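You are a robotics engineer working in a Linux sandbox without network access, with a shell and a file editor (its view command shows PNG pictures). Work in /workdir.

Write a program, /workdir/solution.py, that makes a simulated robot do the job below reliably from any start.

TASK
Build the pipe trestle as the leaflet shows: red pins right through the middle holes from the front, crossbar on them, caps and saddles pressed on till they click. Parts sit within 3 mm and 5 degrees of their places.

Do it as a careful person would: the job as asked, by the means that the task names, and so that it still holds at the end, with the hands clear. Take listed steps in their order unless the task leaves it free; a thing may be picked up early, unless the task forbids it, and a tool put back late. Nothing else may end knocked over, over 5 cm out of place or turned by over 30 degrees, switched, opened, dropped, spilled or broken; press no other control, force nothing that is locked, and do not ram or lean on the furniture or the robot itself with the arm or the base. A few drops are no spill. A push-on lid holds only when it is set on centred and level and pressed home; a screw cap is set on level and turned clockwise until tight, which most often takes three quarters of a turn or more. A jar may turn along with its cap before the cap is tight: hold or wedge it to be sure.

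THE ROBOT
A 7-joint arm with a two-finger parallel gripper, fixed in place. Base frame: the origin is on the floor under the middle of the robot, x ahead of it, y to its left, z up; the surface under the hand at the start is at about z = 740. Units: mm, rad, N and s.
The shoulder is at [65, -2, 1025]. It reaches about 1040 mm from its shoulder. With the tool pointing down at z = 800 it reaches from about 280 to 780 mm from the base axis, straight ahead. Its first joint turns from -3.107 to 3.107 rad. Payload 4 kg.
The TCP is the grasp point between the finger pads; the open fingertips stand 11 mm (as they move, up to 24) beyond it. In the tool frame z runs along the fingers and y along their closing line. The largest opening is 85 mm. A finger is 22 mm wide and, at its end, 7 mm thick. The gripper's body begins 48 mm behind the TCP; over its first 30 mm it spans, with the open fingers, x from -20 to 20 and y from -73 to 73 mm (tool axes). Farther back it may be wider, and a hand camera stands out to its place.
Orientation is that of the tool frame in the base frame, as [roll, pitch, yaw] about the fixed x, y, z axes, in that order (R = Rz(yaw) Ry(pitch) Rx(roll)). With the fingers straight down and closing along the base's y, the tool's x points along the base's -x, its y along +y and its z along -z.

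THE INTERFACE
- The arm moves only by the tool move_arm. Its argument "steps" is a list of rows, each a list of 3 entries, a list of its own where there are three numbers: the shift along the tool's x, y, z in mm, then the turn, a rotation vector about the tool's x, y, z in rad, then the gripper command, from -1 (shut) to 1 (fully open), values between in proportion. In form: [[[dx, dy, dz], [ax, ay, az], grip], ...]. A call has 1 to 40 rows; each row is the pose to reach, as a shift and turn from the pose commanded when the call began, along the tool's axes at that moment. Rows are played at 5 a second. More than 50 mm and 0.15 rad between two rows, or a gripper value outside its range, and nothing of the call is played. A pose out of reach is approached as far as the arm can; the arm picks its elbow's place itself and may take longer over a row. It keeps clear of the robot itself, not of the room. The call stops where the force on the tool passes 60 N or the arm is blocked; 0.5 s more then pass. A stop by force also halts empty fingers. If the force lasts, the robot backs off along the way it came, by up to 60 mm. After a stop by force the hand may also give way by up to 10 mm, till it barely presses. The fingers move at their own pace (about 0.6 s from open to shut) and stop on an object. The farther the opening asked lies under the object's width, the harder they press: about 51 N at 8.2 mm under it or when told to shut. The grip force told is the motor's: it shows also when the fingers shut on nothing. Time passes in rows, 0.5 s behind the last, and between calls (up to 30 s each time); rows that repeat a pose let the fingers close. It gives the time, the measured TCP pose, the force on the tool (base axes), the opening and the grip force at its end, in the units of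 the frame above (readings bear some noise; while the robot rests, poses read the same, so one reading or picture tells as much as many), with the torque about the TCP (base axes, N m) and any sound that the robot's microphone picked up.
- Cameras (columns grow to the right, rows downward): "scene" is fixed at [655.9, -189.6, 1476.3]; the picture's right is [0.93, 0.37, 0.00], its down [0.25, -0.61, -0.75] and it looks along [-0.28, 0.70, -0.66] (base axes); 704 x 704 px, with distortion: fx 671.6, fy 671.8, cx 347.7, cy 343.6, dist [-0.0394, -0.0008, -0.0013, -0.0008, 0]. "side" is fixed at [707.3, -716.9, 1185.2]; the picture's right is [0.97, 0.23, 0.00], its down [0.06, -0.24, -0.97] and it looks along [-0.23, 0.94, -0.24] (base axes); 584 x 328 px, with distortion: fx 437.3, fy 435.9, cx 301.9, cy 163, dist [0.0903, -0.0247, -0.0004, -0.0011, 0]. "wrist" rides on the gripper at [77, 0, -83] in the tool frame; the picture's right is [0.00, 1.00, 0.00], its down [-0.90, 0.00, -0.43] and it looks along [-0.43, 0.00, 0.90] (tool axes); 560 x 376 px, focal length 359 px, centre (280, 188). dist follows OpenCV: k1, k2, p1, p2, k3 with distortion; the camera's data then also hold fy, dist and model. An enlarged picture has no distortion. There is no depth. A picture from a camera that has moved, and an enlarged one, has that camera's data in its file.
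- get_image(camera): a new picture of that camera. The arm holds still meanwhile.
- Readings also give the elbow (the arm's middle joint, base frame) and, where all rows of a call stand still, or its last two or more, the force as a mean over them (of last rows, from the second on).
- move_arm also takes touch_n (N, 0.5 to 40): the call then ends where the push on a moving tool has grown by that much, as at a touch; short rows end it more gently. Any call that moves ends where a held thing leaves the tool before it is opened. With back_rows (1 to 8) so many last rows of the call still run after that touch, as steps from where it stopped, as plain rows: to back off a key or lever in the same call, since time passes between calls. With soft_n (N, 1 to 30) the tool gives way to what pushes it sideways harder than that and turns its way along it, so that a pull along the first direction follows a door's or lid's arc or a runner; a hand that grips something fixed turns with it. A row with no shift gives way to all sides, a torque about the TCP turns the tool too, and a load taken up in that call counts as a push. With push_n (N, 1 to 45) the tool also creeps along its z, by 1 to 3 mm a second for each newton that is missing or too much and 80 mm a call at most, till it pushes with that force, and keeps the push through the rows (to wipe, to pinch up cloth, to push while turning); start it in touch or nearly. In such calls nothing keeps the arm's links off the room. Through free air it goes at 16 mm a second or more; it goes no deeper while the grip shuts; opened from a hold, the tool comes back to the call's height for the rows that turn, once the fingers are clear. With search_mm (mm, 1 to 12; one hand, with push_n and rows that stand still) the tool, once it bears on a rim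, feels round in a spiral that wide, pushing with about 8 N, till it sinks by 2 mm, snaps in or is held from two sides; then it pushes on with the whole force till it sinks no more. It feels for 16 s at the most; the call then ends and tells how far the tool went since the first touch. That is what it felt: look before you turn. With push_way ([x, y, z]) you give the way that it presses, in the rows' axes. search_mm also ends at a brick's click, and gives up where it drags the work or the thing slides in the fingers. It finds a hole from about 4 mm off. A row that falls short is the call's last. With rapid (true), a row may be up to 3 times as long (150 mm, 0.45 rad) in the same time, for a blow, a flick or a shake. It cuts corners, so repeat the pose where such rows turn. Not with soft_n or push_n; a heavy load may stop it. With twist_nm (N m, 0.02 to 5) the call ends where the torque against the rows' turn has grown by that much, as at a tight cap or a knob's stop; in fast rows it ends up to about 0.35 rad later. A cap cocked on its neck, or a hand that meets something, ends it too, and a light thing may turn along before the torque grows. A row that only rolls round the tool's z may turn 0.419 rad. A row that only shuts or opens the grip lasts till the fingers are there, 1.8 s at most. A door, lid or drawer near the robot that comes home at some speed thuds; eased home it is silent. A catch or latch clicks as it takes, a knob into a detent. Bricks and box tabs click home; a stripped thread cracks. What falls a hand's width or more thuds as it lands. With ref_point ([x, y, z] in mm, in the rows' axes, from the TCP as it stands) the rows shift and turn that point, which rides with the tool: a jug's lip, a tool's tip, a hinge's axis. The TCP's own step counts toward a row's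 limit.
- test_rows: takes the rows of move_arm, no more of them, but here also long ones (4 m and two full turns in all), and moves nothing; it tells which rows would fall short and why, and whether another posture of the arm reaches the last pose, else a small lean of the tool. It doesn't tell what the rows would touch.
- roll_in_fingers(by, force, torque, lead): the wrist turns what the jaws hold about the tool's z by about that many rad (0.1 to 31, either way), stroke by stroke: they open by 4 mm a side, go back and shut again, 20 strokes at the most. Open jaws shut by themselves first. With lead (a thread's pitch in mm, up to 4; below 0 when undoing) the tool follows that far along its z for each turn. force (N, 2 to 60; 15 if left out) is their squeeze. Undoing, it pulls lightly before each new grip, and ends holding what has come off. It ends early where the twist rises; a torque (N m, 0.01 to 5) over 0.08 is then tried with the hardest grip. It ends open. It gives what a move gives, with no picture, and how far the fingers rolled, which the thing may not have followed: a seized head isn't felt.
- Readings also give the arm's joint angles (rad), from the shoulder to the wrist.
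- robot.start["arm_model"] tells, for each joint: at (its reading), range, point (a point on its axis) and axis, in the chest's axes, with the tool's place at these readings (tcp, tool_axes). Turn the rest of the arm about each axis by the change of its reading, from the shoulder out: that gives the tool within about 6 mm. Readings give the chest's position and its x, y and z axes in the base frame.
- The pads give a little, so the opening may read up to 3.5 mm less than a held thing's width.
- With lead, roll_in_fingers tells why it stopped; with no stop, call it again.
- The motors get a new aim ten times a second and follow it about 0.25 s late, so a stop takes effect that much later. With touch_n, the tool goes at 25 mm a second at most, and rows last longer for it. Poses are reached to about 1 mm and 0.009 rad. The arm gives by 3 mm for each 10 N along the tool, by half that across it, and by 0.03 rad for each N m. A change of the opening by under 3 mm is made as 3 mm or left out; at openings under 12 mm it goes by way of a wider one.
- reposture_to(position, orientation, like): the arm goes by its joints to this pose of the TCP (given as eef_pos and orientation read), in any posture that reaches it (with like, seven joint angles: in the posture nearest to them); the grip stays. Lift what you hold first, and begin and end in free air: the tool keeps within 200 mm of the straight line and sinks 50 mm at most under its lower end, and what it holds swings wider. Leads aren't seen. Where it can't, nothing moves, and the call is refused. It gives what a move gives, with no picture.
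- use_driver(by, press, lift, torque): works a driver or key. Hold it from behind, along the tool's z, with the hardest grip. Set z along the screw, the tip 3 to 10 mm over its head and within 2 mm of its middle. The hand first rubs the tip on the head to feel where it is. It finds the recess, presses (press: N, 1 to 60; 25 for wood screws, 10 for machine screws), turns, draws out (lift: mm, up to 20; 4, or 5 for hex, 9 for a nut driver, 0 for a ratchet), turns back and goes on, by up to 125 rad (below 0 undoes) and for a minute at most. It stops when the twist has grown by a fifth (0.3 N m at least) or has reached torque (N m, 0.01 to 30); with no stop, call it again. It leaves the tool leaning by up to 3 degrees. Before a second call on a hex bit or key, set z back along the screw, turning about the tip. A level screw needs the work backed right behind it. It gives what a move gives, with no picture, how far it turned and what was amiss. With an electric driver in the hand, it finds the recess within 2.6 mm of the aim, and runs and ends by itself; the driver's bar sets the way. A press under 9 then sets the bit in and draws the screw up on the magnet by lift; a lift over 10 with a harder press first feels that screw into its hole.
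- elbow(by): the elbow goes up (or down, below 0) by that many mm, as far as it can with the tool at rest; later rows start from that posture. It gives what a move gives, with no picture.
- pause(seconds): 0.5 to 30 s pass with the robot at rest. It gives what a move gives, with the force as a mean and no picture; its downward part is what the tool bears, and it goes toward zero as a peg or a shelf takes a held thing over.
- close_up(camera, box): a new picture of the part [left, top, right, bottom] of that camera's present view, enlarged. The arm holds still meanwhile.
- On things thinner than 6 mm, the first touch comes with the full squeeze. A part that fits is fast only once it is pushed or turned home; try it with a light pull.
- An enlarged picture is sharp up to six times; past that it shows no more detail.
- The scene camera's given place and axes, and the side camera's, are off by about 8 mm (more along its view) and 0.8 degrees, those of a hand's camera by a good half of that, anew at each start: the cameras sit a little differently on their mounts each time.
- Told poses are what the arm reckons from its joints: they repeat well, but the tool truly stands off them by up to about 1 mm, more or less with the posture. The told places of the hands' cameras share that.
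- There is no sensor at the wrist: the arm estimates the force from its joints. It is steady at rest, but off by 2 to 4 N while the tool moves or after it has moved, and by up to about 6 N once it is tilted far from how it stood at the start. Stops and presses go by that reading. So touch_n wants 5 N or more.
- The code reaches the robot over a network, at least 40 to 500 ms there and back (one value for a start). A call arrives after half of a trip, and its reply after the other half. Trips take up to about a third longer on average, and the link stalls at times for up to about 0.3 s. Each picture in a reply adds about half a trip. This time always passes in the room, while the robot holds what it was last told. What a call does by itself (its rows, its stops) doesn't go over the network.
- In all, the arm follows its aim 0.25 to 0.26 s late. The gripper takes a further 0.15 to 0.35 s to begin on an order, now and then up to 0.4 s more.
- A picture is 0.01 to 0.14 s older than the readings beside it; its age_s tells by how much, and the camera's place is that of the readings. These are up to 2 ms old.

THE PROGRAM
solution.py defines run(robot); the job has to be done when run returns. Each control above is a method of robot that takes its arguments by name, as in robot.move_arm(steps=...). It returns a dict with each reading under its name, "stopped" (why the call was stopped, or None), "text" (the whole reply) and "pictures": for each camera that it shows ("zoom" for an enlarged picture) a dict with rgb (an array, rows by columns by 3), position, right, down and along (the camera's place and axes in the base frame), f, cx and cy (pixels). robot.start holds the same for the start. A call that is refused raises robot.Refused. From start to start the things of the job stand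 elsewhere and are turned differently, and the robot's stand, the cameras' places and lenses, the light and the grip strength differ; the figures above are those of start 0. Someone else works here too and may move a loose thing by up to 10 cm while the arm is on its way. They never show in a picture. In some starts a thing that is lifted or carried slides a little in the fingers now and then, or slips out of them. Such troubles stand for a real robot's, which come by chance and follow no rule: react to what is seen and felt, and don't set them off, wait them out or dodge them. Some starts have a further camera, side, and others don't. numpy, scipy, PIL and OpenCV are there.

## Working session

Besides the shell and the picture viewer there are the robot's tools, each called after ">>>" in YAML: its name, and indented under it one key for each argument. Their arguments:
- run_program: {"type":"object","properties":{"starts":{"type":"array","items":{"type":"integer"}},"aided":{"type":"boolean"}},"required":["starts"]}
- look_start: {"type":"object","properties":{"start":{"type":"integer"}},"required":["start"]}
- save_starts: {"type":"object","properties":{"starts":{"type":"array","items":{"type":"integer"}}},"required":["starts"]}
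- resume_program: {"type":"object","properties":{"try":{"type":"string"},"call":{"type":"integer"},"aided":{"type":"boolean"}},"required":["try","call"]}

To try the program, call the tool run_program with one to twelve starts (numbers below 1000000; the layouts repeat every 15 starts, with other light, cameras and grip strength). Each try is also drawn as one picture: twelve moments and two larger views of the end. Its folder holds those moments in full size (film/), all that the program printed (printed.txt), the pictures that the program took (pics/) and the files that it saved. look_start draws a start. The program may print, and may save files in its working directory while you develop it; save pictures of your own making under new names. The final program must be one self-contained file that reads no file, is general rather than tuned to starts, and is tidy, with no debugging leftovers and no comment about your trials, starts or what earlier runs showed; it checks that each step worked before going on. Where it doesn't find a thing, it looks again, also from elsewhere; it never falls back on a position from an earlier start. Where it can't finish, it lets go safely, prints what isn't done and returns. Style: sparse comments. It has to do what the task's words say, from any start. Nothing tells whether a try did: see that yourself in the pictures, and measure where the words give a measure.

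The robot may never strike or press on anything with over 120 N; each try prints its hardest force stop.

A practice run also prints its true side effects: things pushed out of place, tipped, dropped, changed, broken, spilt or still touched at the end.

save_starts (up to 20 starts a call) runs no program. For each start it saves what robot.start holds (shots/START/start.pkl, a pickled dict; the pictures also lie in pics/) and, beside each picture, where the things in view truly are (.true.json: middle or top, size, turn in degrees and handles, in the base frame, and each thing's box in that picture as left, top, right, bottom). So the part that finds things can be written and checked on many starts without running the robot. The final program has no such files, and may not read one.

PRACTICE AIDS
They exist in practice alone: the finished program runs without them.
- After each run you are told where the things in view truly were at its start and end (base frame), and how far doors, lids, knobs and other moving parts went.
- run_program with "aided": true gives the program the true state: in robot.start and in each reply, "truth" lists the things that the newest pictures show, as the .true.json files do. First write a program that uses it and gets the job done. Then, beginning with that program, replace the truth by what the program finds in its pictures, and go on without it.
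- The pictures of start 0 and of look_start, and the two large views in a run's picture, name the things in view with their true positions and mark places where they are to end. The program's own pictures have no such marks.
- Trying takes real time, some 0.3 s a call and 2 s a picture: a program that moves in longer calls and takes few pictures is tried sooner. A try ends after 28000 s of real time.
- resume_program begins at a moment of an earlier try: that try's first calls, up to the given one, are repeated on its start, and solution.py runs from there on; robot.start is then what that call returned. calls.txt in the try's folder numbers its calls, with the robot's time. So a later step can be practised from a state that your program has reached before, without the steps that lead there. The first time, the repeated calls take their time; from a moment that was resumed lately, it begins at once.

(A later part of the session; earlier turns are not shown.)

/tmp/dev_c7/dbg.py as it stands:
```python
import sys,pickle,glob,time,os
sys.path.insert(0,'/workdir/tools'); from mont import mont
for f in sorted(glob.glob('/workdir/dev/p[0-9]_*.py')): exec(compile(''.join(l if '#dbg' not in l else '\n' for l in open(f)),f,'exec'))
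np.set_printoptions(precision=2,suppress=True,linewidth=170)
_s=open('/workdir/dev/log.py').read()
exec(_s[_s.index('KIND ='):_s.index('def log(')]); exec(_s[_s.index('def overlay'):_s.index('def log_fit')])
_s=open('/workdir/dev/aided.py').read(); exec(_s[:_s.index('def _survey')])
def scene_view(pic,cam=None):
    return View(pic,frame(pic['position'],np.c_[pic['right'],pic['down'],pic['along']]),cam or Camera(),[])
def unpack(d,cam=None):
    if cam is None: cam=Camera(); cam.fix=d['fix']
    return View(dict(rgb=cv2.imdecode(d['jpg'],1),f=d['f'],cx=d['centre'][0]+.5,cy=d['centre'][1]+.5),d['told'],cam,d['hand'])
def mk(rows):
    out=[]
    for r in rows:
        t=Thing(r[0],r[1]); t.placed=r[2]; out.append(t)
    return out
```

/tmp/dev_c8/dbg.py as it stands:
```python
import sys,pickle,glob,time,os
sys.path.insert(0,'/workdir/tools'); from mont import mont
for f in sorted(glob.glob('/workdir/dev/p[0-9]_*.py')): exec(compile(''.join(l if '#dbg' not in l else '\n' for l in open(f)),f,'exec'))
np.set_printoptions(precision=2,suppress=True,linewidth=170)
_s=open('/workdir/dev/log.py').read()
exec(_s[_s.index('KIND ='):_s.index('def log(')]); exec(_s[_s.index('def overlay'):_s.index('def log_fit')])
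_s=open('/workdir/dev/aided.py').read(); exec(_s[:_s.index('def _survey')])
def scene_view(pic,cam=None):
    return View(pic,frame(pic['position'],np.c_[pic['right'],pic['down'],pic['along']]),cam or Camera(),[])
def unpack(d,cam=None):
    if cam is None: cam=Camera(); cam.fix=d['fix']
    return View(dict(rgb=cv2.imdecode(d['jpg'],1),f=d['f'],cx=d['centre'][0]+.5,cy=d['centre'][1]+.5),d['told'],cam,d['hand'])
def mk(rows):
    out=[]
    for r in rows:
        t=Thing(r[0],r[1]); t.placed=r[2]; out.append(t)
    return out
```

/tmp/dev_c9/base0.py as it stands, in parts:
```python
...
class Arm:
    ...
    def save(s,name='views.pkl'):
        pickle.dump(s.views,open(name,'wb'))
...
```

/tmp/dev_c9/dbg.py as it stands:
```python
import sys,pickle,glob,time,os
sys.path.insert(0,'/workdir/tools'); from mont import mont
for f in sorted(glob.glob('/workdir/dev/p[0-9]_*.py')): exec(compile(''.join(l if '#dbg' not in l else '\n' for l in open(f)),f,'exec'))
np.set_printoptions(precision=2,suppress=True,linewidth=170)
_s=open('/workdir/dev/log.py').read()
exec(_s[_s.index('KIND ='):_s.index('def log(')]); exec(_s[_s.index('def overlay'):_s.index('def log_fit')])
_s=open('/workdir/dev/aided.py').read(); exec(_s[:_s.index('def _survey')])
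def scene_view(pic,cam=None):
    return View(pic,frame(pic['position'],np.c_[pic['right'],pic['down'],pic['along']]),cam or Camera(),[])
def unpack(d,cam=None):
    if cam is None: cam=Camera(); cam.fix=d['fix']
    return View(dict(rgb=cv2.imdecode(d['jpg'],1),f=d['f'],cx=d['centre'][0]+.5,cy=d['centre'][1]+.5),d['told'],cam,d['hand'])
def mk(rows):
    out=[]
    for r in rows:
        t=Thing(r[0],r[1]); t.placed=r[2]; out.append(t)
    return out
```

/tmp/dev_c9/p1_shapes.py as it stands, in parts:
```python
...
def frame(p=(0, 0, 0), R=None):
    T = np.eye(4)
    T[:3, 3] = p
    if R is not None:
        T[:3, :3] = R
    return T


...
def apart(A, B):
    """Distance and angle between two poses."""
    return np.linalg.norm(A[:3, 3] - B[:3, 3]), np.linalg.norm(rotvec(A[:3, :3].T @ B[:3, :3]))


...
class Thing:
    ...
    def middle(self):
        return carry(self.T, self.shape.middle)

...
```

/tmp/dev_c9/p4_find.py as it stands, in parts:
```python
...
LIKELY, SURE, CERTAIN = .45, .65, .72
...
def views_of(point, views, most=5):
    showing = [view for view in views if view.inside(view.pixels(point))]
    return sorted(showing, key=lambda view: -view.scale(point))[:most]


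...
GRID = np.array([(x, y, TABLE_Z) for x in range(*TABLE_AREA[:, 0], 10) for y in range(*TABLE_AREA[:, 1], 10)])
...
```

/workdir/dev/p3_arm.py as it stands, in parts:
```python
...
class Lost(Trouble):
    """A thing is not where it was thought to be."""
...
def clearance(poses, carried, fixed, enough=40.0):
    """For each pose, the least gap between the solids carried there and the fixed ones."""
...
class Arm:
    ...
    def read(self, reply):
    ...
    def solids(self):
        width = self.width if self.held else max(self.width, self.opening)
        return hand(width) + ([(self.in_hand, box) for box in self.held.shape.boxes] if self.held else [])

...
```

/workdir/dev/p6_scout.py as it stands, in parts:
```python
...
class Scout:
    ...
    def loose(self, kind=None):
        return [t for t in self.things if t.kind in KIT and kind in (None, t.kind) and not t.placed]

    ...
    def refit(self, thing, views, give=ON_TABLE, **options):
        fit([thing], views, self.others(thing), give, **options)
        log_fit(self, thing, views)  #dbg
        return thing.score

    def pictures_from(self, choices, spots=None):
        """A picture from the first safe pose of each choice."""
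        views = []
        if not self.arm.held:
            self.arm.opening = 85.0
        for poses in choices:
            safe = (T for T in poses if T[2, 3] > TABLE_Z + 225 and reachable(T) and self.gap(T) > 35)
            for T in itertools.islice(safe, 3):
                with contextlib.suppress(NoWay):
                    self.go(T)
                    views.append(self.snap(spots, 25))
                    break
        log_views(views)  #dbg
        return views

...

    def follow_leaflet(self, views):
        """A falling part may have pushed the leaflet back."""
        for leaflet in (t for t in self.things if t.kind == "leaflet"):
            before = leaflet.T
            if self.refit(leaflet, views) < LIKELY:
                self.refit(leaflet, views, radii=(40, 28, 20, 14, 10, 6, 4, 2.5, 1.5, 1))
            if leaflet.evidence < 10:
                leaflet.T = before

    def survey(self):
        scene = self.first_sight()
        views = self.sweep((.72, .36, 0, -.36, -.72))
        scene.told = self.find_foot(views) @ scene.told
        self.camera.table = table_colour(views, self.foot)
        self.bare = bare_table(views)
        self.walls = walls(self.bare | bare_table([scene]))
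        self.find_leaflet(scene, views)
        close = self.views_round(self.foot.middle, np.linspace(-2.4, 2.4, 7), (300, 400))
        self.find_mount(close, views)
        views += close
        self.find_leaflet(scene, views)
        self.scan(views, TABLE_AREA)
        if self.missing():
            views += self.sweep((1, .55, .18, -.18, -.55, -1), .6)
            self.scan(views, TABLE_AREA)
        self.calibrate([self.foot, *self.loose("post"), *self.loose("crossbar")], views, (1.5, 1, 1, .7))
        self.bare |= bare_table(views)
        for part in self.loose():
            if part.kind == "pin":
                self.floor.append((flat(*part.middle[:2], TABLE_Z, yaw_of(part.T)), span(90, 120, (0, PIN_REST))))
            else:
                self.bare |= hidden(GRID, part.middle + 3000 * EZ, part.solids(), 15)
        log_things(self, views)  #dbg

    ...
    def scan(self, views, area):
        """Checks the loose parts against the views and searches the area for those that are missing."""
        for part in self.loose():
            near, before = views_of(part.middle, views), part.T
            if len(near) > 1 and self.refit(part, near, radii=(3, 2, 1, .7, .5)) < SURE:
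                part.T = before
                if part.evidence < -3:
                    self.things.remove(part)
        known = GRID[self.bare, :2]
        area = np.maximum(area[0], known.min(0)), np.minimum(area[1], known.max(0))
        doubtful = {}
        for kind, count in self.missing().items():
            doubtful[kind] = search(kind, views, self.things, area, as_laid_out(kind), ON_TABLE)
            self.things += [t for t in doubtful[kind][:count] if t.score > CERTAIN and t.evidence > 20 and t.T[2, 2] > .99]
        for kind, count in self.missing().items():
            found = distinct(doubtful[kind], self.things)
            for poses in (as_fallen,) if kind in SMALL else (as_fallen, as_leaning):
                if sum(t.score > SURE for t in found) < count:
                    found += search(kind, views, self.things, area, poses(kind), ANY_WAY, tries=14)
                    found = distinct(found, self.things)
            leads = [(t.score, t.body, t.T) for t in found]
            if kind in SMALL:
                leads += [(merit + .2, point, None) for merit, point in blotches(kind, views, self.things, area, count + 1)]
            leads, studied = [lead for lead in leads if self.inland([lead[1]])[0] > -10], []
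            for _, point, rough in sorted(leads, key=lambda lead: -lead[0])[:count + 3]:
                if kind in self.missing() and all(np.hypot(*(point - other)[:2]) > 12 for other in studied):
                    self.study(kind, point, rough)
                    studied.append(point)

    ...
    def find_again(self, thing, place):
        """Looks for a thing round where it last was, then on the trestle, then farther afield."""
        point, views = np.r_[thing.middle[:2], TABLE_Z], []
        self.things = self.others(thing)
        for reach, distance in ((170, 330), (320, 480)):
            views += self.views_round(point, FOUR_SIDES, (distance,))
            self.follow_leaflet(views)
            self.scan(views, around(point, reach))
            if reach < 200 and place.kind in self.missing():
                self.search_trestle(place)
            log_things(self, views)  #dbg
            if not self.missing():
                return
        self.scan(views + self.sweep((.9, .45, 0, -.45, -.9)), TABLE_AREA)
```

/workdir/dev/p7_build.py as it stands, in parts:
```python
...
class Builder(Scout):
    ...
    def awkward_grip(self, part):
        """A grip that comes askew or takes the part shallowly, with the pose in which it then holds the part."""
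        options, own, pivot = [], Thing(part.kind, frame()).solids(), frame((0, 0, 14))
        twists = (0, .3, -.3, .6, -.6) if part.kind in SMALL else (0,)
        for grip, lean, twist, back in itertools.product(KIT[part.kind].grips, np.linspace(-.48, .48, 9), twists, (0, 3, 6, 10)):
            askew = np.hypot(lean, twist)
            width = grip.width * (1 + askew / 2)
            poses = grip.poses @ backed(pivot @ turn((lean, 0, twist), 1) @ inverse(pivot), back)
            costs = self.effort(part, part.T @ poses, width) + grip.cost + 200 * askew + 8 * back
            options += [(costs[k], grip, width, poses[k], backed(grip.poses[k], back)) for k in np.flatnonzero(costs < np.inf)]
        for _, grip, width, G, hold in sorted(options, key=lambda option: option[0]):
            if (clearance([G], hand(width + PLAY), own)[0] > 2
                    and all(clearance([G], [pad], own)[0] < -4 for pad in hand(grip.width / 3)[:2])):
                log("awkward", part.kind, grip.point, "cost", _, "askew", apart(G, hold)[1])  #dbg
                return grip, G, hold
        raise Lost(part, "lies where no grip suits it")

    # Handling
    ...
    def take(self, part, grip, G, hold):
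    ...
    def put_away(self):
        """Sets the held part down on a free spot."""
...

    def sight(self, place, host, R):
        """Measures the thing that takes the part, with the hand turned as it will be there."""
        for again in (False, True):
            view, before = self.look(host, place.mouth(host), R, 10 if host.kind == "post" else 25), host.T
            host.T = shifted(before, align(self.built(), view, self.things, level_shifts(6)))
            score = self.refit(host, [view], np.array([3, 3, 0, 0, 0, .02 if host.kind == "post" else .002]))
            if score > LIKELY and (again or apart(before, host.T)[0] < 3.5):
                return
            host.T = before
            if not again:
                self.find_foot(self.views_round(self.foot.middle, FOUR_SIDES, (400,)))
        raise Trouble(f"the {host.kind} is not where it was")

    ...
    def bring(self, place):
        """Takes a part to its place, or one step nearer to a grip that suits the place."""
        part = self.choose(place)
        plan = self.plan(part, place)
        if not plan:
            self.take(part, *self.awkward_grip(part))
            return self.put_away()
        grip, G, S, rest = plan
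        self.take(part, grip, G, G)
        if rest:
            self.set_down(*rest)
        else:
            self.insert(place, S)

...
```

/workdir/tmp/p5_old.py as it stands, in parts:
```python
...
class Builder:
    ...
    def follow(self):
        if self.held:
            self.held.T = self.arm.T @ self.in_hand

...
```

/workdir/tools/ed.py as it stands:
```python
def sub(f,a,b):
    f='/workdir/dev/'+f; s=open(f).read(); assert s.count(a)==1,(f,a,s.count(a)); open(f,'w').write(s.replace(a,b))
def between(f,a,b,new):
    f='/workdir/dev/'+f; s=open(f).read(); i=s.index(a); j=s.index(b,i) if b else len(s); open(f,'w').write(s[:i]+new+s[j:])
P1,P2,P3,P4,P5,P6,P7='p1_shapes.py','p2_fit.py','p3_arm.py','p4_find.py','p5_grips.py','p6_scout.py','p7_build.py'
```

```bash
cd /workdir && bash tools/drops.sh 030; awk '/pin slipped/{f=1} f' runs/030_start143/log.txt | grep -v " mv \|hold " | head -30 | cut -c1-200; grep -B8 "pin slipped" runs/030_start143/log.txt | cut -c1-160; cp runs/030_start143/study1.jpg /tmp/a.jpg
```

```text
== 030_start141 [312] cpu 47.11 The trestle is built.
  pos pos pin pin(6 2 0.98) pin cro cap cap sad R111 st1:630,362,756/t0/0.89 sad sad
== 030_start142 [348] cpu 49.88 The trestle is built.
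  st1:402,-196,750/t11/0.66 pos pos pin pin cro cap [228]SLIP st2:562,-97,750/t180/0.83 R538 [258]SLIP cap sad sad sad
== 030_start143 [349] cpu 157.18 Stopped: the right pin could not be fitted. Not done: right pin, crossbar, left cap, right cap, left saddle, right saddle
  pos pos pin [131]SLIP st1:x st2:546,289,849/t5/0.23 st3:x st4:x st5:658,250,763/t20/0.93 [240]<lies where no grip suits it> st6:658,250,763/t20/0.90 [256]<lies where no grip suits it> st7:658,250,763/t20/0.96 [271]<lies where no grip suits it> st8:658,250,762/t20/0.95 [287]<lies where no grip suits it> st9:658,250,763/t20/0.91 [303]<lies where no grip suits it> st10:658,250,763/t20/0.93 [317]<lies where no grip suits it> st11:658,250,761/t19/0.91 [332]<lies where no grip suits it> st12:658,250,763/t20/0.92 [348]<lies where no grip suits it>
== 030_start144 [262] cpu 55.25 The trestle is built.
  st1:687,323,756/t0/0.98 pos pos pin pin cro cap cap sad sad
== 030_start145 [257] cpu 29.44 The trestle is built.
  pos pos pin pin cro cap cap sad sad sad
== 030_start146 [264] cpu 30.19 The trestle is built.
  pos pos pin pin cro cap cap sad sad sad
== 030_start147 [272] cpu 28.86 The trestle is built.
  pos pos pin pin cro cap cap sad sad sad
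== 030_start148 [374] cpu 39.93 The trestle is built.
  [56]SLIP pos pos pin pin [190]SLIP pin pin [220]SLIP pin pin cro [274]SLIP cap cap sad sad
== 030_start149 [273] cpu 30.16 The trestle is built.
  pos pos pin pin cro cap cap sad sad sad
== 030_start150 [286] cpu 44.42 The trestle is built.
  pos pos pin pin cro cap cap R110 st1:360,480,756/t0/0.99 sad sad
== 030_start151 [304] cpu 46.37 The trestle is built.
  pos pos pin pin(6 2 0.99) pin cro cap cap sad sad R131 st1:600,360,756/t0/0.99 sad
== 030_start152 [375] cpu 68.16 The trestle is built.
  pos pos pin(5 2 0.98) pin [124]<is not where it was> pin(6 2 0.98) pin cro(-2 1 0.64) cap cap [257]<could not be gripped> st1:660,271,756/t0/0.90 sad R130 st2:660,270,756/t0/0.99 sad sad
[131] !! trouble right pin the pin slipped out of the fingers
[141] views 4
[141] fit#31 leaflet (634.6 549.2 872.5) yaw -59.1 tilt 60.0 sc 0.87 ev 22 
[141] fit#32 saddle (690.3 269.4 755.5) yaw 134.1 tilt 0.0 sc 0.49 ev 11 
[141] fit#33 saddle (746.3 237.8 755.5) yaw 149.6 tilt 0.0 sc 0.89 ev 154 
[141] fit#34 cap (640.0 233.0 750.5) yaw 84.8 tilt 0.0 sc 0.27 ev -49 
[141] fit#35 cap (583.0 152.3 750.5) yaw 85.6 tilt 0.0 sc 0.97 ev 145 
[141] search pin 0.50/0.61/36 0.45/0.21/-55 0.44/0.32/-20 0.39/0.31/-39 0.38/0.61/35 0.36/0.49/8 best pin (660.2 248.5 755.0) yaw -173.0 tilt 0.0 sc 0.61 ev 36
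[141] search cap 0.38/0.80/96 0.31/0.23/-51 0.26/0.20/-68 0.21/0.28/-17 0.21/0.31/-29 0.20/0.40/-13 best cap (641.9 229.7 750.5) yaw 71.4 tilt 0.0 sc 0.80 ev 96
[141] search pin 0.52/0.88/79 0.52/0.63/31 0.48/0.62/25 0.47/0.58/22 0.44/0.26/-13 0.43/0.27/-17 0.41/0.35/-15 0.41/0.39/-4 0.40/0.77/59 0.40/0.36/-12 0.40/0.34/-9 0.39/0.33/-26 best pin (658.2 249.7 
[141] blotch pin [655.49 279.19 754.  ] 0.66
[148] views 3
[148] study#1 pin [655. 279. 754.] -> None 
[155] views 3
[155] in place? pin (546.1 289.0 848.6) yaw 6.6 tilt 4.8 sc 0.23 ev -48 short 8.75 aside 4.13 askew 0.08
[155] study#2 pin [547. 271. 847.] -> pin (546.1 289.0 848.6) yaw 6.6 tilt 4.8 sc 0.23 ev -48 
[164] views 3
[164] search pin 0.41/0.76/10 0.38/0.40/0 0.38/0.31/-6 0.37/0.66/7 0.36/0.79/11 0.35/0.25/-19 0.34/0.43/0 0.33/0.41/0 0.33/0.31/-16 0.33/0.45/0 0.30/0.28/-34 0.29/0.29/-32 0.29/0.29/-20 0.28/0.30/-34 
[164] thing foot (443.4 298.3 767.0) yaw 5.9 tilt 0.0 sc 0.74 ev 18
[164] thing leaflet (634.6 549.2 872.5) yaw -59.1 tilt 60.0 sc 0.87 ev 22
[164] thing crossbar (228.7 413.3 758.0) yaw 29.8 tilt 0.0 sc 0.81 ev 915
[164] thing post (542.8 308.6 837.0) yaw 5.9 tilt 0.0 sc 0.99 ev 68
[164] thing post (343.7 288.0 837.0) yaw 5.6 tilt 0.0 sc 0.99 ev 69
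[164] thing pin (344.8 277.1 847.0) yaw 5.9 tilt 0.0 sc 1.00 ev 34
[164] thing saddle (688.3 266.7 755.5) yaw 134.7 tilt 0.0 sc 0.49 ev 11
[164] thing saddle (746.3 237.8 755.5) yaw 149.6 tilt 0.0 sc 0.89 ev 154
[164] thing cap (583.0 152.3 750.5) yaw 85.6 tilt 0.0 sc 0.97 ev 145
[164] thing cap (641.9 229.7 750.5) yaw 71.4 tilt 0.0 sc 0.80 ev 96
[174] views 4
[174] fit#36 leaflet (634.5 549.4 872.5) yaw -59.1 tilt 60.0 sc 0.92 ev 88 
[124]   mv t=246 3 [492.3   1.9 772.8] err [ 0.2 -0.5  0. ] [-0. -0.  3.] F [-1.  1. -0.] w 17.70 j3,7 0.21 0.96   
[125]   mv t=247 4 [492.4   2.5 812.6] err [ 0.3  0.1 -0.2] [-2.  1.  3.] F [-1.  0. -2.] w 17.70 j3,7 0.27 0.96   
[126]   mv t=250 8 [546.1 170.9 820.9] err [ 0.4 -0.1 -1.1] [-6.  3.  2.] F [-2.  1.  0.] w 17.70 j3,7 0.10 1.07   
[127]   mv t=254 19 [545.1 284.2 975.7] err [-0.3  0.5 -1.3] [-3.  1. -1.] F [-1.  2. -1.] w 17.70 j3,7 0.05 1.16   
[128] fit#30 post (542.8 308.6 837.0) yaw 5.9 tilt 0.0 sc 0.99 ev 68 
[129]   mv t=258 14 [552.7 208.2 863.4] err [-0.5  0.3 -1.4] [-3.  3. -1.] F [-1.  1.  0.] w 0.00 j3,7 0.05 1.30  stopped in row 13: the held thing left the too
[130]   mv t=260 3 [552.8 208.3 863.4] err [0.1 0.1 0. ] [ 1. -2.  0.] F [-1.  1.  0.] w 24.90 j3,7 0.05 1.30   
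[131]   mv t=262 6 [552.5 208.1 908.5] err [-0.4 -0.3  0.1] [-0. -0.  0.] F [-0.  1. -3.] w 24.90 j3,7 0.04 1.29   
[131] !! trouble right pin the pin slipped out of the fingers
```

View /tmp/a.jpg

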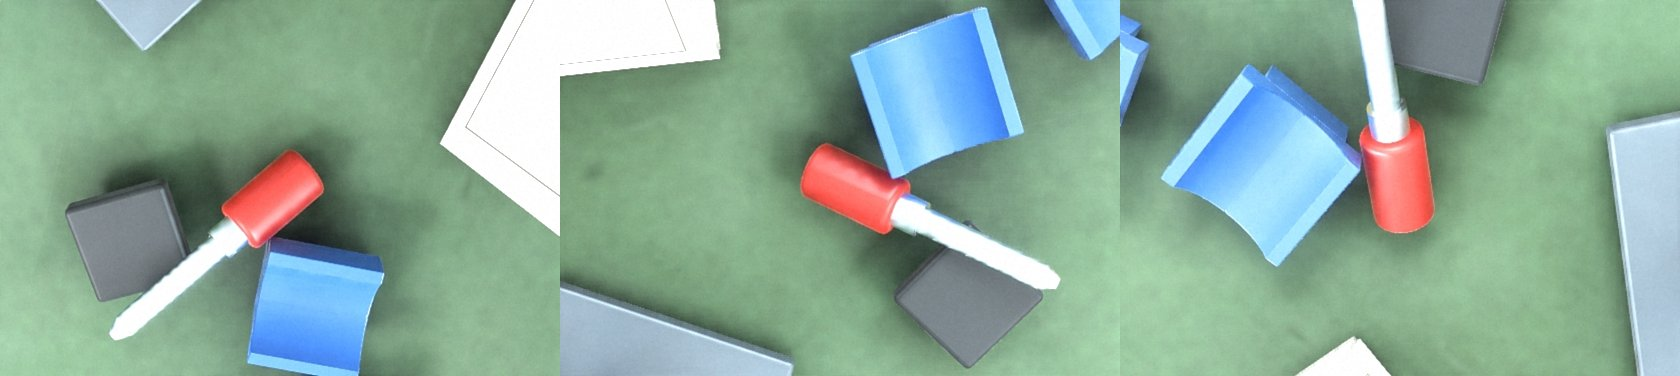

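```bash
cd /workdir && cat > /tmp/e12.py <<'EOF'
exec(open('/workdir/tools/ed.py').read())
between(P6,'''    def follow_leaflet(self, views):''','''    def survey(self):''','')
sub(P6,'''    def pictures_from(self, choices, spots=None):''','''    def follow(self, thing, views, reach):
        """Refits a thing that may have been pushed by up to reach; it stays as it was unless the views show it well."""
        before = thing.T
        if self.refit(thing, views, radii=(3, 2, 1, .7, .5)) < SURE:
            thing.T = before
            self.refit(thing, views, radii=np.geomspace(reach, .7, 10))
        if thing.evidence < 10:
            thing.T = before
        return thing.evidence

    def pictures_from(self, choices, spots=None):''')
between(P6,'''            near, before = views_of(part.middle, views), part.T''','''        known = GRID[self.bare, :2]''','''            near = views_of(part.middle, views)
            if len(near) > 1 and self.follow(part, near, 7) < -3:
                self.things.remove(part)
''')
sub(P6,'''            self.follow_leaflet(views)
''','''            for leaflet in (t for t in self.things if t.kind == "leaflet"):
                self.follow(leaflet, views, 40)
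''')
sub(P7,'''                return grip, G, hold
        raise Lost(part, "lies where no grip suits it")
''','''                return grip, G, hold
''')
sub(P7,'''"""A grip that comes askew or takes the part shallowly, with the pose in which it then holds the part."""''','''"""Any grip, even one that comes askew or takes the part shallowly, with the pose in which it then holds it."""''')
sub(P7,'''    def sight(self, place, host, R):''','''    def make_room(self, part):
        """Moves a part that is hard to get at to a free spot, or else a loose one that hems it in."""
        gaps = {t: clearance([frame()], part.solids(), t.solids())[0] for t in self.loose()}
        for thing in sorted((t for t in gaps if gaps[t] < 30), key=lambda t: (t is not part, gaps[t])):
            if grip := self.awkward_grip(thing):
                self.take(thing, *grip)
                return self.put_away()
        raise Lost(part, "lies where no grip suits it", 3)

    def sight(self, place, host, R):''')
sub(P7,'''            self.take(part, *self.awkward_grip(part))
            return self.put_away()
''','''            return self.make_room(part)
''')
EOF
python3 /tmp/e12.py && python3 tools/build.py dev && sed -n '/^def log_study/,/^def /p' dev/log.py && cat > /tmp/t35.py <<'EOF'
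exec(open('/workdir/dev/dbg.py').read())
d=pickle.load(open('/workdir/runs/030_start143/study5.pkl','rb'))
b=Builder.__new__(Builder); b.things=mk(d['things']); b.walls=d['walls']; b.floor=d['floor']; b.bare=d['bare']; b.failed_grips=[]
class A: held=None
b.arm=A(); b.foot=b.things[0]
print([(t.kind,t.middle.round()) for t in b.loose()]); print(d['found'][:1] if isinstance(d['found'],list) else d['found'])
f=d['found'][0]; pin=Thing('pin',f[1] if isinstance(f,tuple) else f); b.things.append(pin)
V=[unpack(v) for v in d['views']]
sad=[t for t in b.loose('saddle') if t.middle[0]<700][0]; print(b.follow(sad,V,7),sad.middle,sad.score)
gaps = {t: clearance([frame()], pin.solids(), t.solids())[0] for t in b.loose()}
for t in gaps:
    if gaps[t]<30:
        t0=time.time(); g=b.awkward_grip(t); print(t.kind,gaps[t],g and (g[0].point,g[0].width,apart(g[1],g[2])),time.time()-t0)
b.things.remove(sad); g=b.awkward_grip(pin); print('without saddle',g and apart(g[1],g[2]))
EOF
python3 /tmp/t35.py
```

```text
dev 1962 lines
def log_study(b, kind, point, found, views):
    _STATE["s"] = _STATE.get("s", 0) + 1
    log("study#%d" % _STATE["s"], kind, point.round(), "->", show(found[0]) if found else None, _truth(kind))
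    if views: cv2.imwrite("study%d.jpg" % _STATE["s"], np.hstack([cv2.resize(overlay(v, found[:1], b.things), (560, 376)) for v in views]), [cv2.IMWRITE_JPEG_QUALITY, 85])
    pickle.dump(dict(views=[_pack(v) for v in views], fix=b.camera.fix, table=b.camera.table, part=(kind, point), found=[t.T for t in found], things=[(t.kind, t.T, t.placed) for t in b.things], walls=b.walls, floor=b.floor, bare=b.bare), open("study%d.pkl" % _STATE["s"], "wb"))
def _truth(kind):
[('crossbar', array([229., 413., 758.])), ('saddle', array([693., 267., 756.])), ('saddle', array([746., 238., 756.])), ('cap', array([583., 152., 750.])), ('cap', array([642., 230., 750.]))]
[array([[ -1.  ,   0.04,  -0.01, 656.92],
       [ -0.04,  -0.94,   0.34, 275.32],
       [  0.  ,   0.34,   0.94, 753.64],
       [  0.  ,   0.  ,   0.  ,   1.  ]])]
170.08580192565915 [693.15 266.72 755.5 ] 0.9035621384684244
saddle -0.3217252821353789 (array([ 0.,  0., 24.]), 40, (np.float64(0.0), np.float64(0.0))) 2.0441842079162598
cap 0.2587611380927015 (array([ 0. ,  0. , 16.5]), 34, (np.float64(1.6789921814244482), np.float64(0.11999999999999998))) 2.494821071624756
pin -17.999999999998 None 2.2377285957336426
without saddle (np.float64(0.0), np.float64(0.0))
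```

>>> run_program:
  starts: [143]
  aided: true

```text
start 143: the program ran to its end; ended at 1655 s after 615 calls; force stops 0; side effects: none; picture: runs/031_start143/film.png
truly, at the start (base frame, mm): trestle foot middle [443.0, 298.0, 767.0], turned 6.0 degrees; sleeved crossbar middle [228.0, 413.0, 758.0], turned -150.0 degrees; trestle post middle [357.0, 552.0, 825.0], turned 101.0 degrees; locking pin middle [474.0, 68.0, 755.0], turned -48.0 degrees; trestle post middle [186.0, 507.0, 825.0], turned -174.0 degrees; locking pin middle [515.0, 23.0, 755.0], turned -48.0 degrees; post cap middle [583.0, 152.0, 750.0], turned 86.0 degrees; pipe saddle middle [688.0, 267.0, 755.0], turned -46.0 degrees; post cap middle [639.0, 236.0, 750.0], turned -19.0 degrees; pipe saddle middle [746.0, 238.0, 755.0], turned -30.0 degrees; leaflet middle [649.0, 559.0, 873.0], turned -59.0 degrees
truly, at the end (base frame, mm): trestle foot middle [443.0, 298.0, 767.0], turned 6.0 degrees; sleeved crossbar middle [443.0, 298.0, 869.0], turned -174.0 degrees; trestle post middle [343.0, 288.0, 837.0], turned 6.0 degrees; locking pin middle [344.0, 276.0, 846.0], turned 5.0 degrees; trestle post middle [542.0, 309.0, 837.0], turned 96.0 degrees; locking pin middle [544.0, 297.0, 846.0], turned 6.0 degrees; post cap middle [343.0, 288.0, 921.0], turned 96.0 degrees; pipe saddle middle [690.0, 90.0, 760.0], turned -82.0 degrees; post cap middle [542.0, 309.0, 921.0], turned -84.0 degrees; pipe saddle middle [407.0, 295.0, 883.0], turned 6.0 degrees; pin rest middle [492.0, 43.0, 748.0], turned -48.0 degrees
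truly, parts that move: brown sample box lid flap turns from 90 (shut) to 0 (open) degrees: 0 at the start, 0 to 0 on the way, 0 at the end; brown sample box left lid wing turns from 90 (shut) to 0 (open) degrees: 0 at the start, 0 to 0 on the way, 0 at the end; brown sample box right lid wing turns from 90 (shut) to 0 (open) degrees: 0 at the start, 0 to 0 on the way, 0 at the end; brown sample box lid turns from 90 (shut) to 0 (open) degrees: 0 at the start, 0 to 0 on the way, 0 at the end
left saddle: the saddle slipped out of the fingers
left saddle: the saddle did not stay where it was put
right saddle: the saddle is not to be seen
right saddle: the saddle is not to be seen
right saddle: the saddle is not to be seen
Stopped: the right saddle could not be fitted. Not done: right saddle
```

```bash
cd /workdir && bash tools/drops.sh 031; awk '/saddle slipped/{f=1} f' runs/031_start143/log.txt | grep -v " mv \|hold swung\|thing " | head -34 | cut -c1-280; cd runs/031_start143; python3 -c "
from PIL import Image
ims=[Image.open('study%d.jpg'%k) for k in (1,2,3)]
o=Image.new('RGB',(1680,376*3))
for k,i in enumerate(ims): o.paste(i,(0,376*k))
o.resize((1260,846)).save('/tmp/a.png')"
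```

```text
== 031_start143 [615] cpu 324.41 Stopped: the right saddle could not be fitted. Not done: right saddle
  pos pos pin pin cro cap cap [222]SLIP st1:777,299,756/t180/0.77 R501 st2:x [261]<did not stay where it was put> st3:x st4:408,294,870/t12/0.24 st5:x st6:x sad st7:x [392]<is not to be seen> st8:462,299,870/t21/0.48 st9:x st10:x st11:x st12:x [502]<is not to be seen> st13:478,302,879/t15/0.13 st14:x st15:x st16:x st17:x [614]<is not to be seen>
[222] !! trouble left saddle the saddle slipped out of the fingers
[230] views 4
[230] fit#62 leaflet (633.9 549.5 872.5) yaw -59.0 tilt 60.0 sc 0.85 ev 32 
[230] fit#63 saddle (750.1 237.9 755.5) yaw 152.5 tilt 0.0 sc 0.14 ev -131 true [779.0, 221.0, 755.0] -35.0
[230] fit#64 saddle (751.9 237.6 755.5) yaw 148.7 tilt 0.0 sc 0.18 ev -115 true [779.0, 221.0, 755.0] -35.0
[230] search saddle 0.70/0.88/177 0.64/0.95/201 0.41/0.46/3 0.34/0.27/-69 0.32/0.14/-122 0.29/0.11/-129 best saddle (776.6 298.9 755.5) yaw -129.7 tilt 180.0 sc 0.95 ev 201
[230] blotch saddle [775.37 296.87 754.  ] 0.57
[236] views 3
[236] study#1 saddle [777. 299. 756.] -> saddle (776.9 298.8 755.5) yaw -129.9 tilt 180.0 sc 0.77 ev 129 true [777. 299. 755.] [40.0, 37.0, 31.0] true [779. 221. 755.] [40.0, 37.0, 31.0]
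[236] plan left saddle cost 500.82 rests 96 direct False w 37 [ 0.  0. 18.] lean 37.50 side -0.00
[239] fit#65 saddle (776.7 299.2 755.5) yaw -129.9 tilt 180.0 sc 0.93 ev 71 true [777.0, 299.0, 755.0] -130.0
[239] fit#66 saddle (776.7 299.2 755.5) yaw -129.9 tilt 180.0 sc 0.93 ev 71 true [777.0, 299.0, 755.0] -130.0
[243] fit#67 saddle (777.0 299.3 755.5) yaw -129.9 tilt 180.0 sc 0.92 ev 67 true [777.0, 299.0, 755.0] -130.0
[243] fit#68 saddle (777.0 299.3 755.5) yaw -129.9 tilt 180.0 sc 0.92 ev 67 true [777.0, 299.0, 755.0] -130.0
[249] fit#69 saddle (690.4 90.1 804.9) yaw -72.5 tilt 89.9 sc 0.89 ev 45 true [690.0, 90.0, 805.0] -153.0
[249] hold sunk saddle shift [-0.16  0.13  0.08] turn [0. 0. 0.] sc 0.89 ev 45
[249] hold chosen saddle shift [-0.16  0.13  0.08] turn [0. 0. 0.] sc 0.85 ev 41
[261] views 3
[261] study#2 saddle [690.  90. 760.] -> None true [690.  90. 760.] [40.0, 37.0, 31.0] true [779. 221. 755.] [40.0, 37.0, 31.0]
[261] !! trouble left saddle the saddle did not stay where it was put
[270] views 4
[270] fit#70 leaflet (633.9 549.5 872.5) yaw -59.0 tilt 60.0 sc 0.00 ev 0 
[270] fit#71 leaflet (633.9 549.5 872.5) yaw -59.0 tilt 60.0 sc 0.00 ev 0 
[270] fit#72 saddle (778.8 220.6 755.5) yaw 145.0 tilt 0.0 sc 0.96 ev 135 true [779.0, 221.0, 755.0] -35.0
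[270] search saddle 0.58/0.35/-33 0.32/0.30/-52 0.31/0.15/-72 0.30/0.17/-95 0.29/0.15/-104 0.29/0.12/-86 best saddle (689.2 92.9 755.5) yaw 9.3 tilt 0.0 sc 0.35 ev -34
[270] search saddle 0.58/0.50/11 0.53/0.49/9 0.46/0.44/-3 0.44/0.40/-21 0.43/0.26/-52 0.41/0.52/27 0.40/0.32/-53 0.39/0.51/3 0.37/0.51/4 0.37/0.32/-68 0.36/0.28/-114 0.35/0.10/-135 0.35/0.31/-39 0.34/0.80/175 best saddle (690.0 90.2 760.0) yaw 133.2 tilt 90.0 sc 0.80 ev 176
[270] blotch saddle [688.  97. 754.] 0.53
[277] views 3
[277] study#3 saddle [690.  90. 760.] -> None true [690.  90. 760.] [40.0, 37.0, 31.0] true [779. 221. 755.] [40.0, 37.0, 31.0]
[287] views 3
[287] in place? saddle (407.5 294.4 869.7) yaw 6.0 tilt 12.5 sc 0.24 ev -87 short -12.96 aside 3.29 askew 0.22
[287] study#4 saddle [407. 294. 868.] -> saddle (407.5 294.4 869.7) yaw 6.0 tilt 12.5 sc 0.24 ev -87 true [690.  90. 760.] [40.0, 37.0, 31.0] true [779. 221. 755.] [40.0, 37.0, 31.0]
[295] views 3
[295] search saddle 0.28/0.04/-48 0.27/0.18/-38 0.27/0.48/1 0.27/0.48/1 0.25/0.45/0 0.25/0.43/-1 0.25/0.41/-2 0.25/0.47/0 0.24/0.05/-33 0.23/0.02/-165 0.23/0.20/-41 0.23/0.12/-44 0.23/0.14/-41 0.23/0.02/-128 best saddle (431.6 325.2 809.8) yaw 6.0 tilt 177.3 sc 0.48 ev 1
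```

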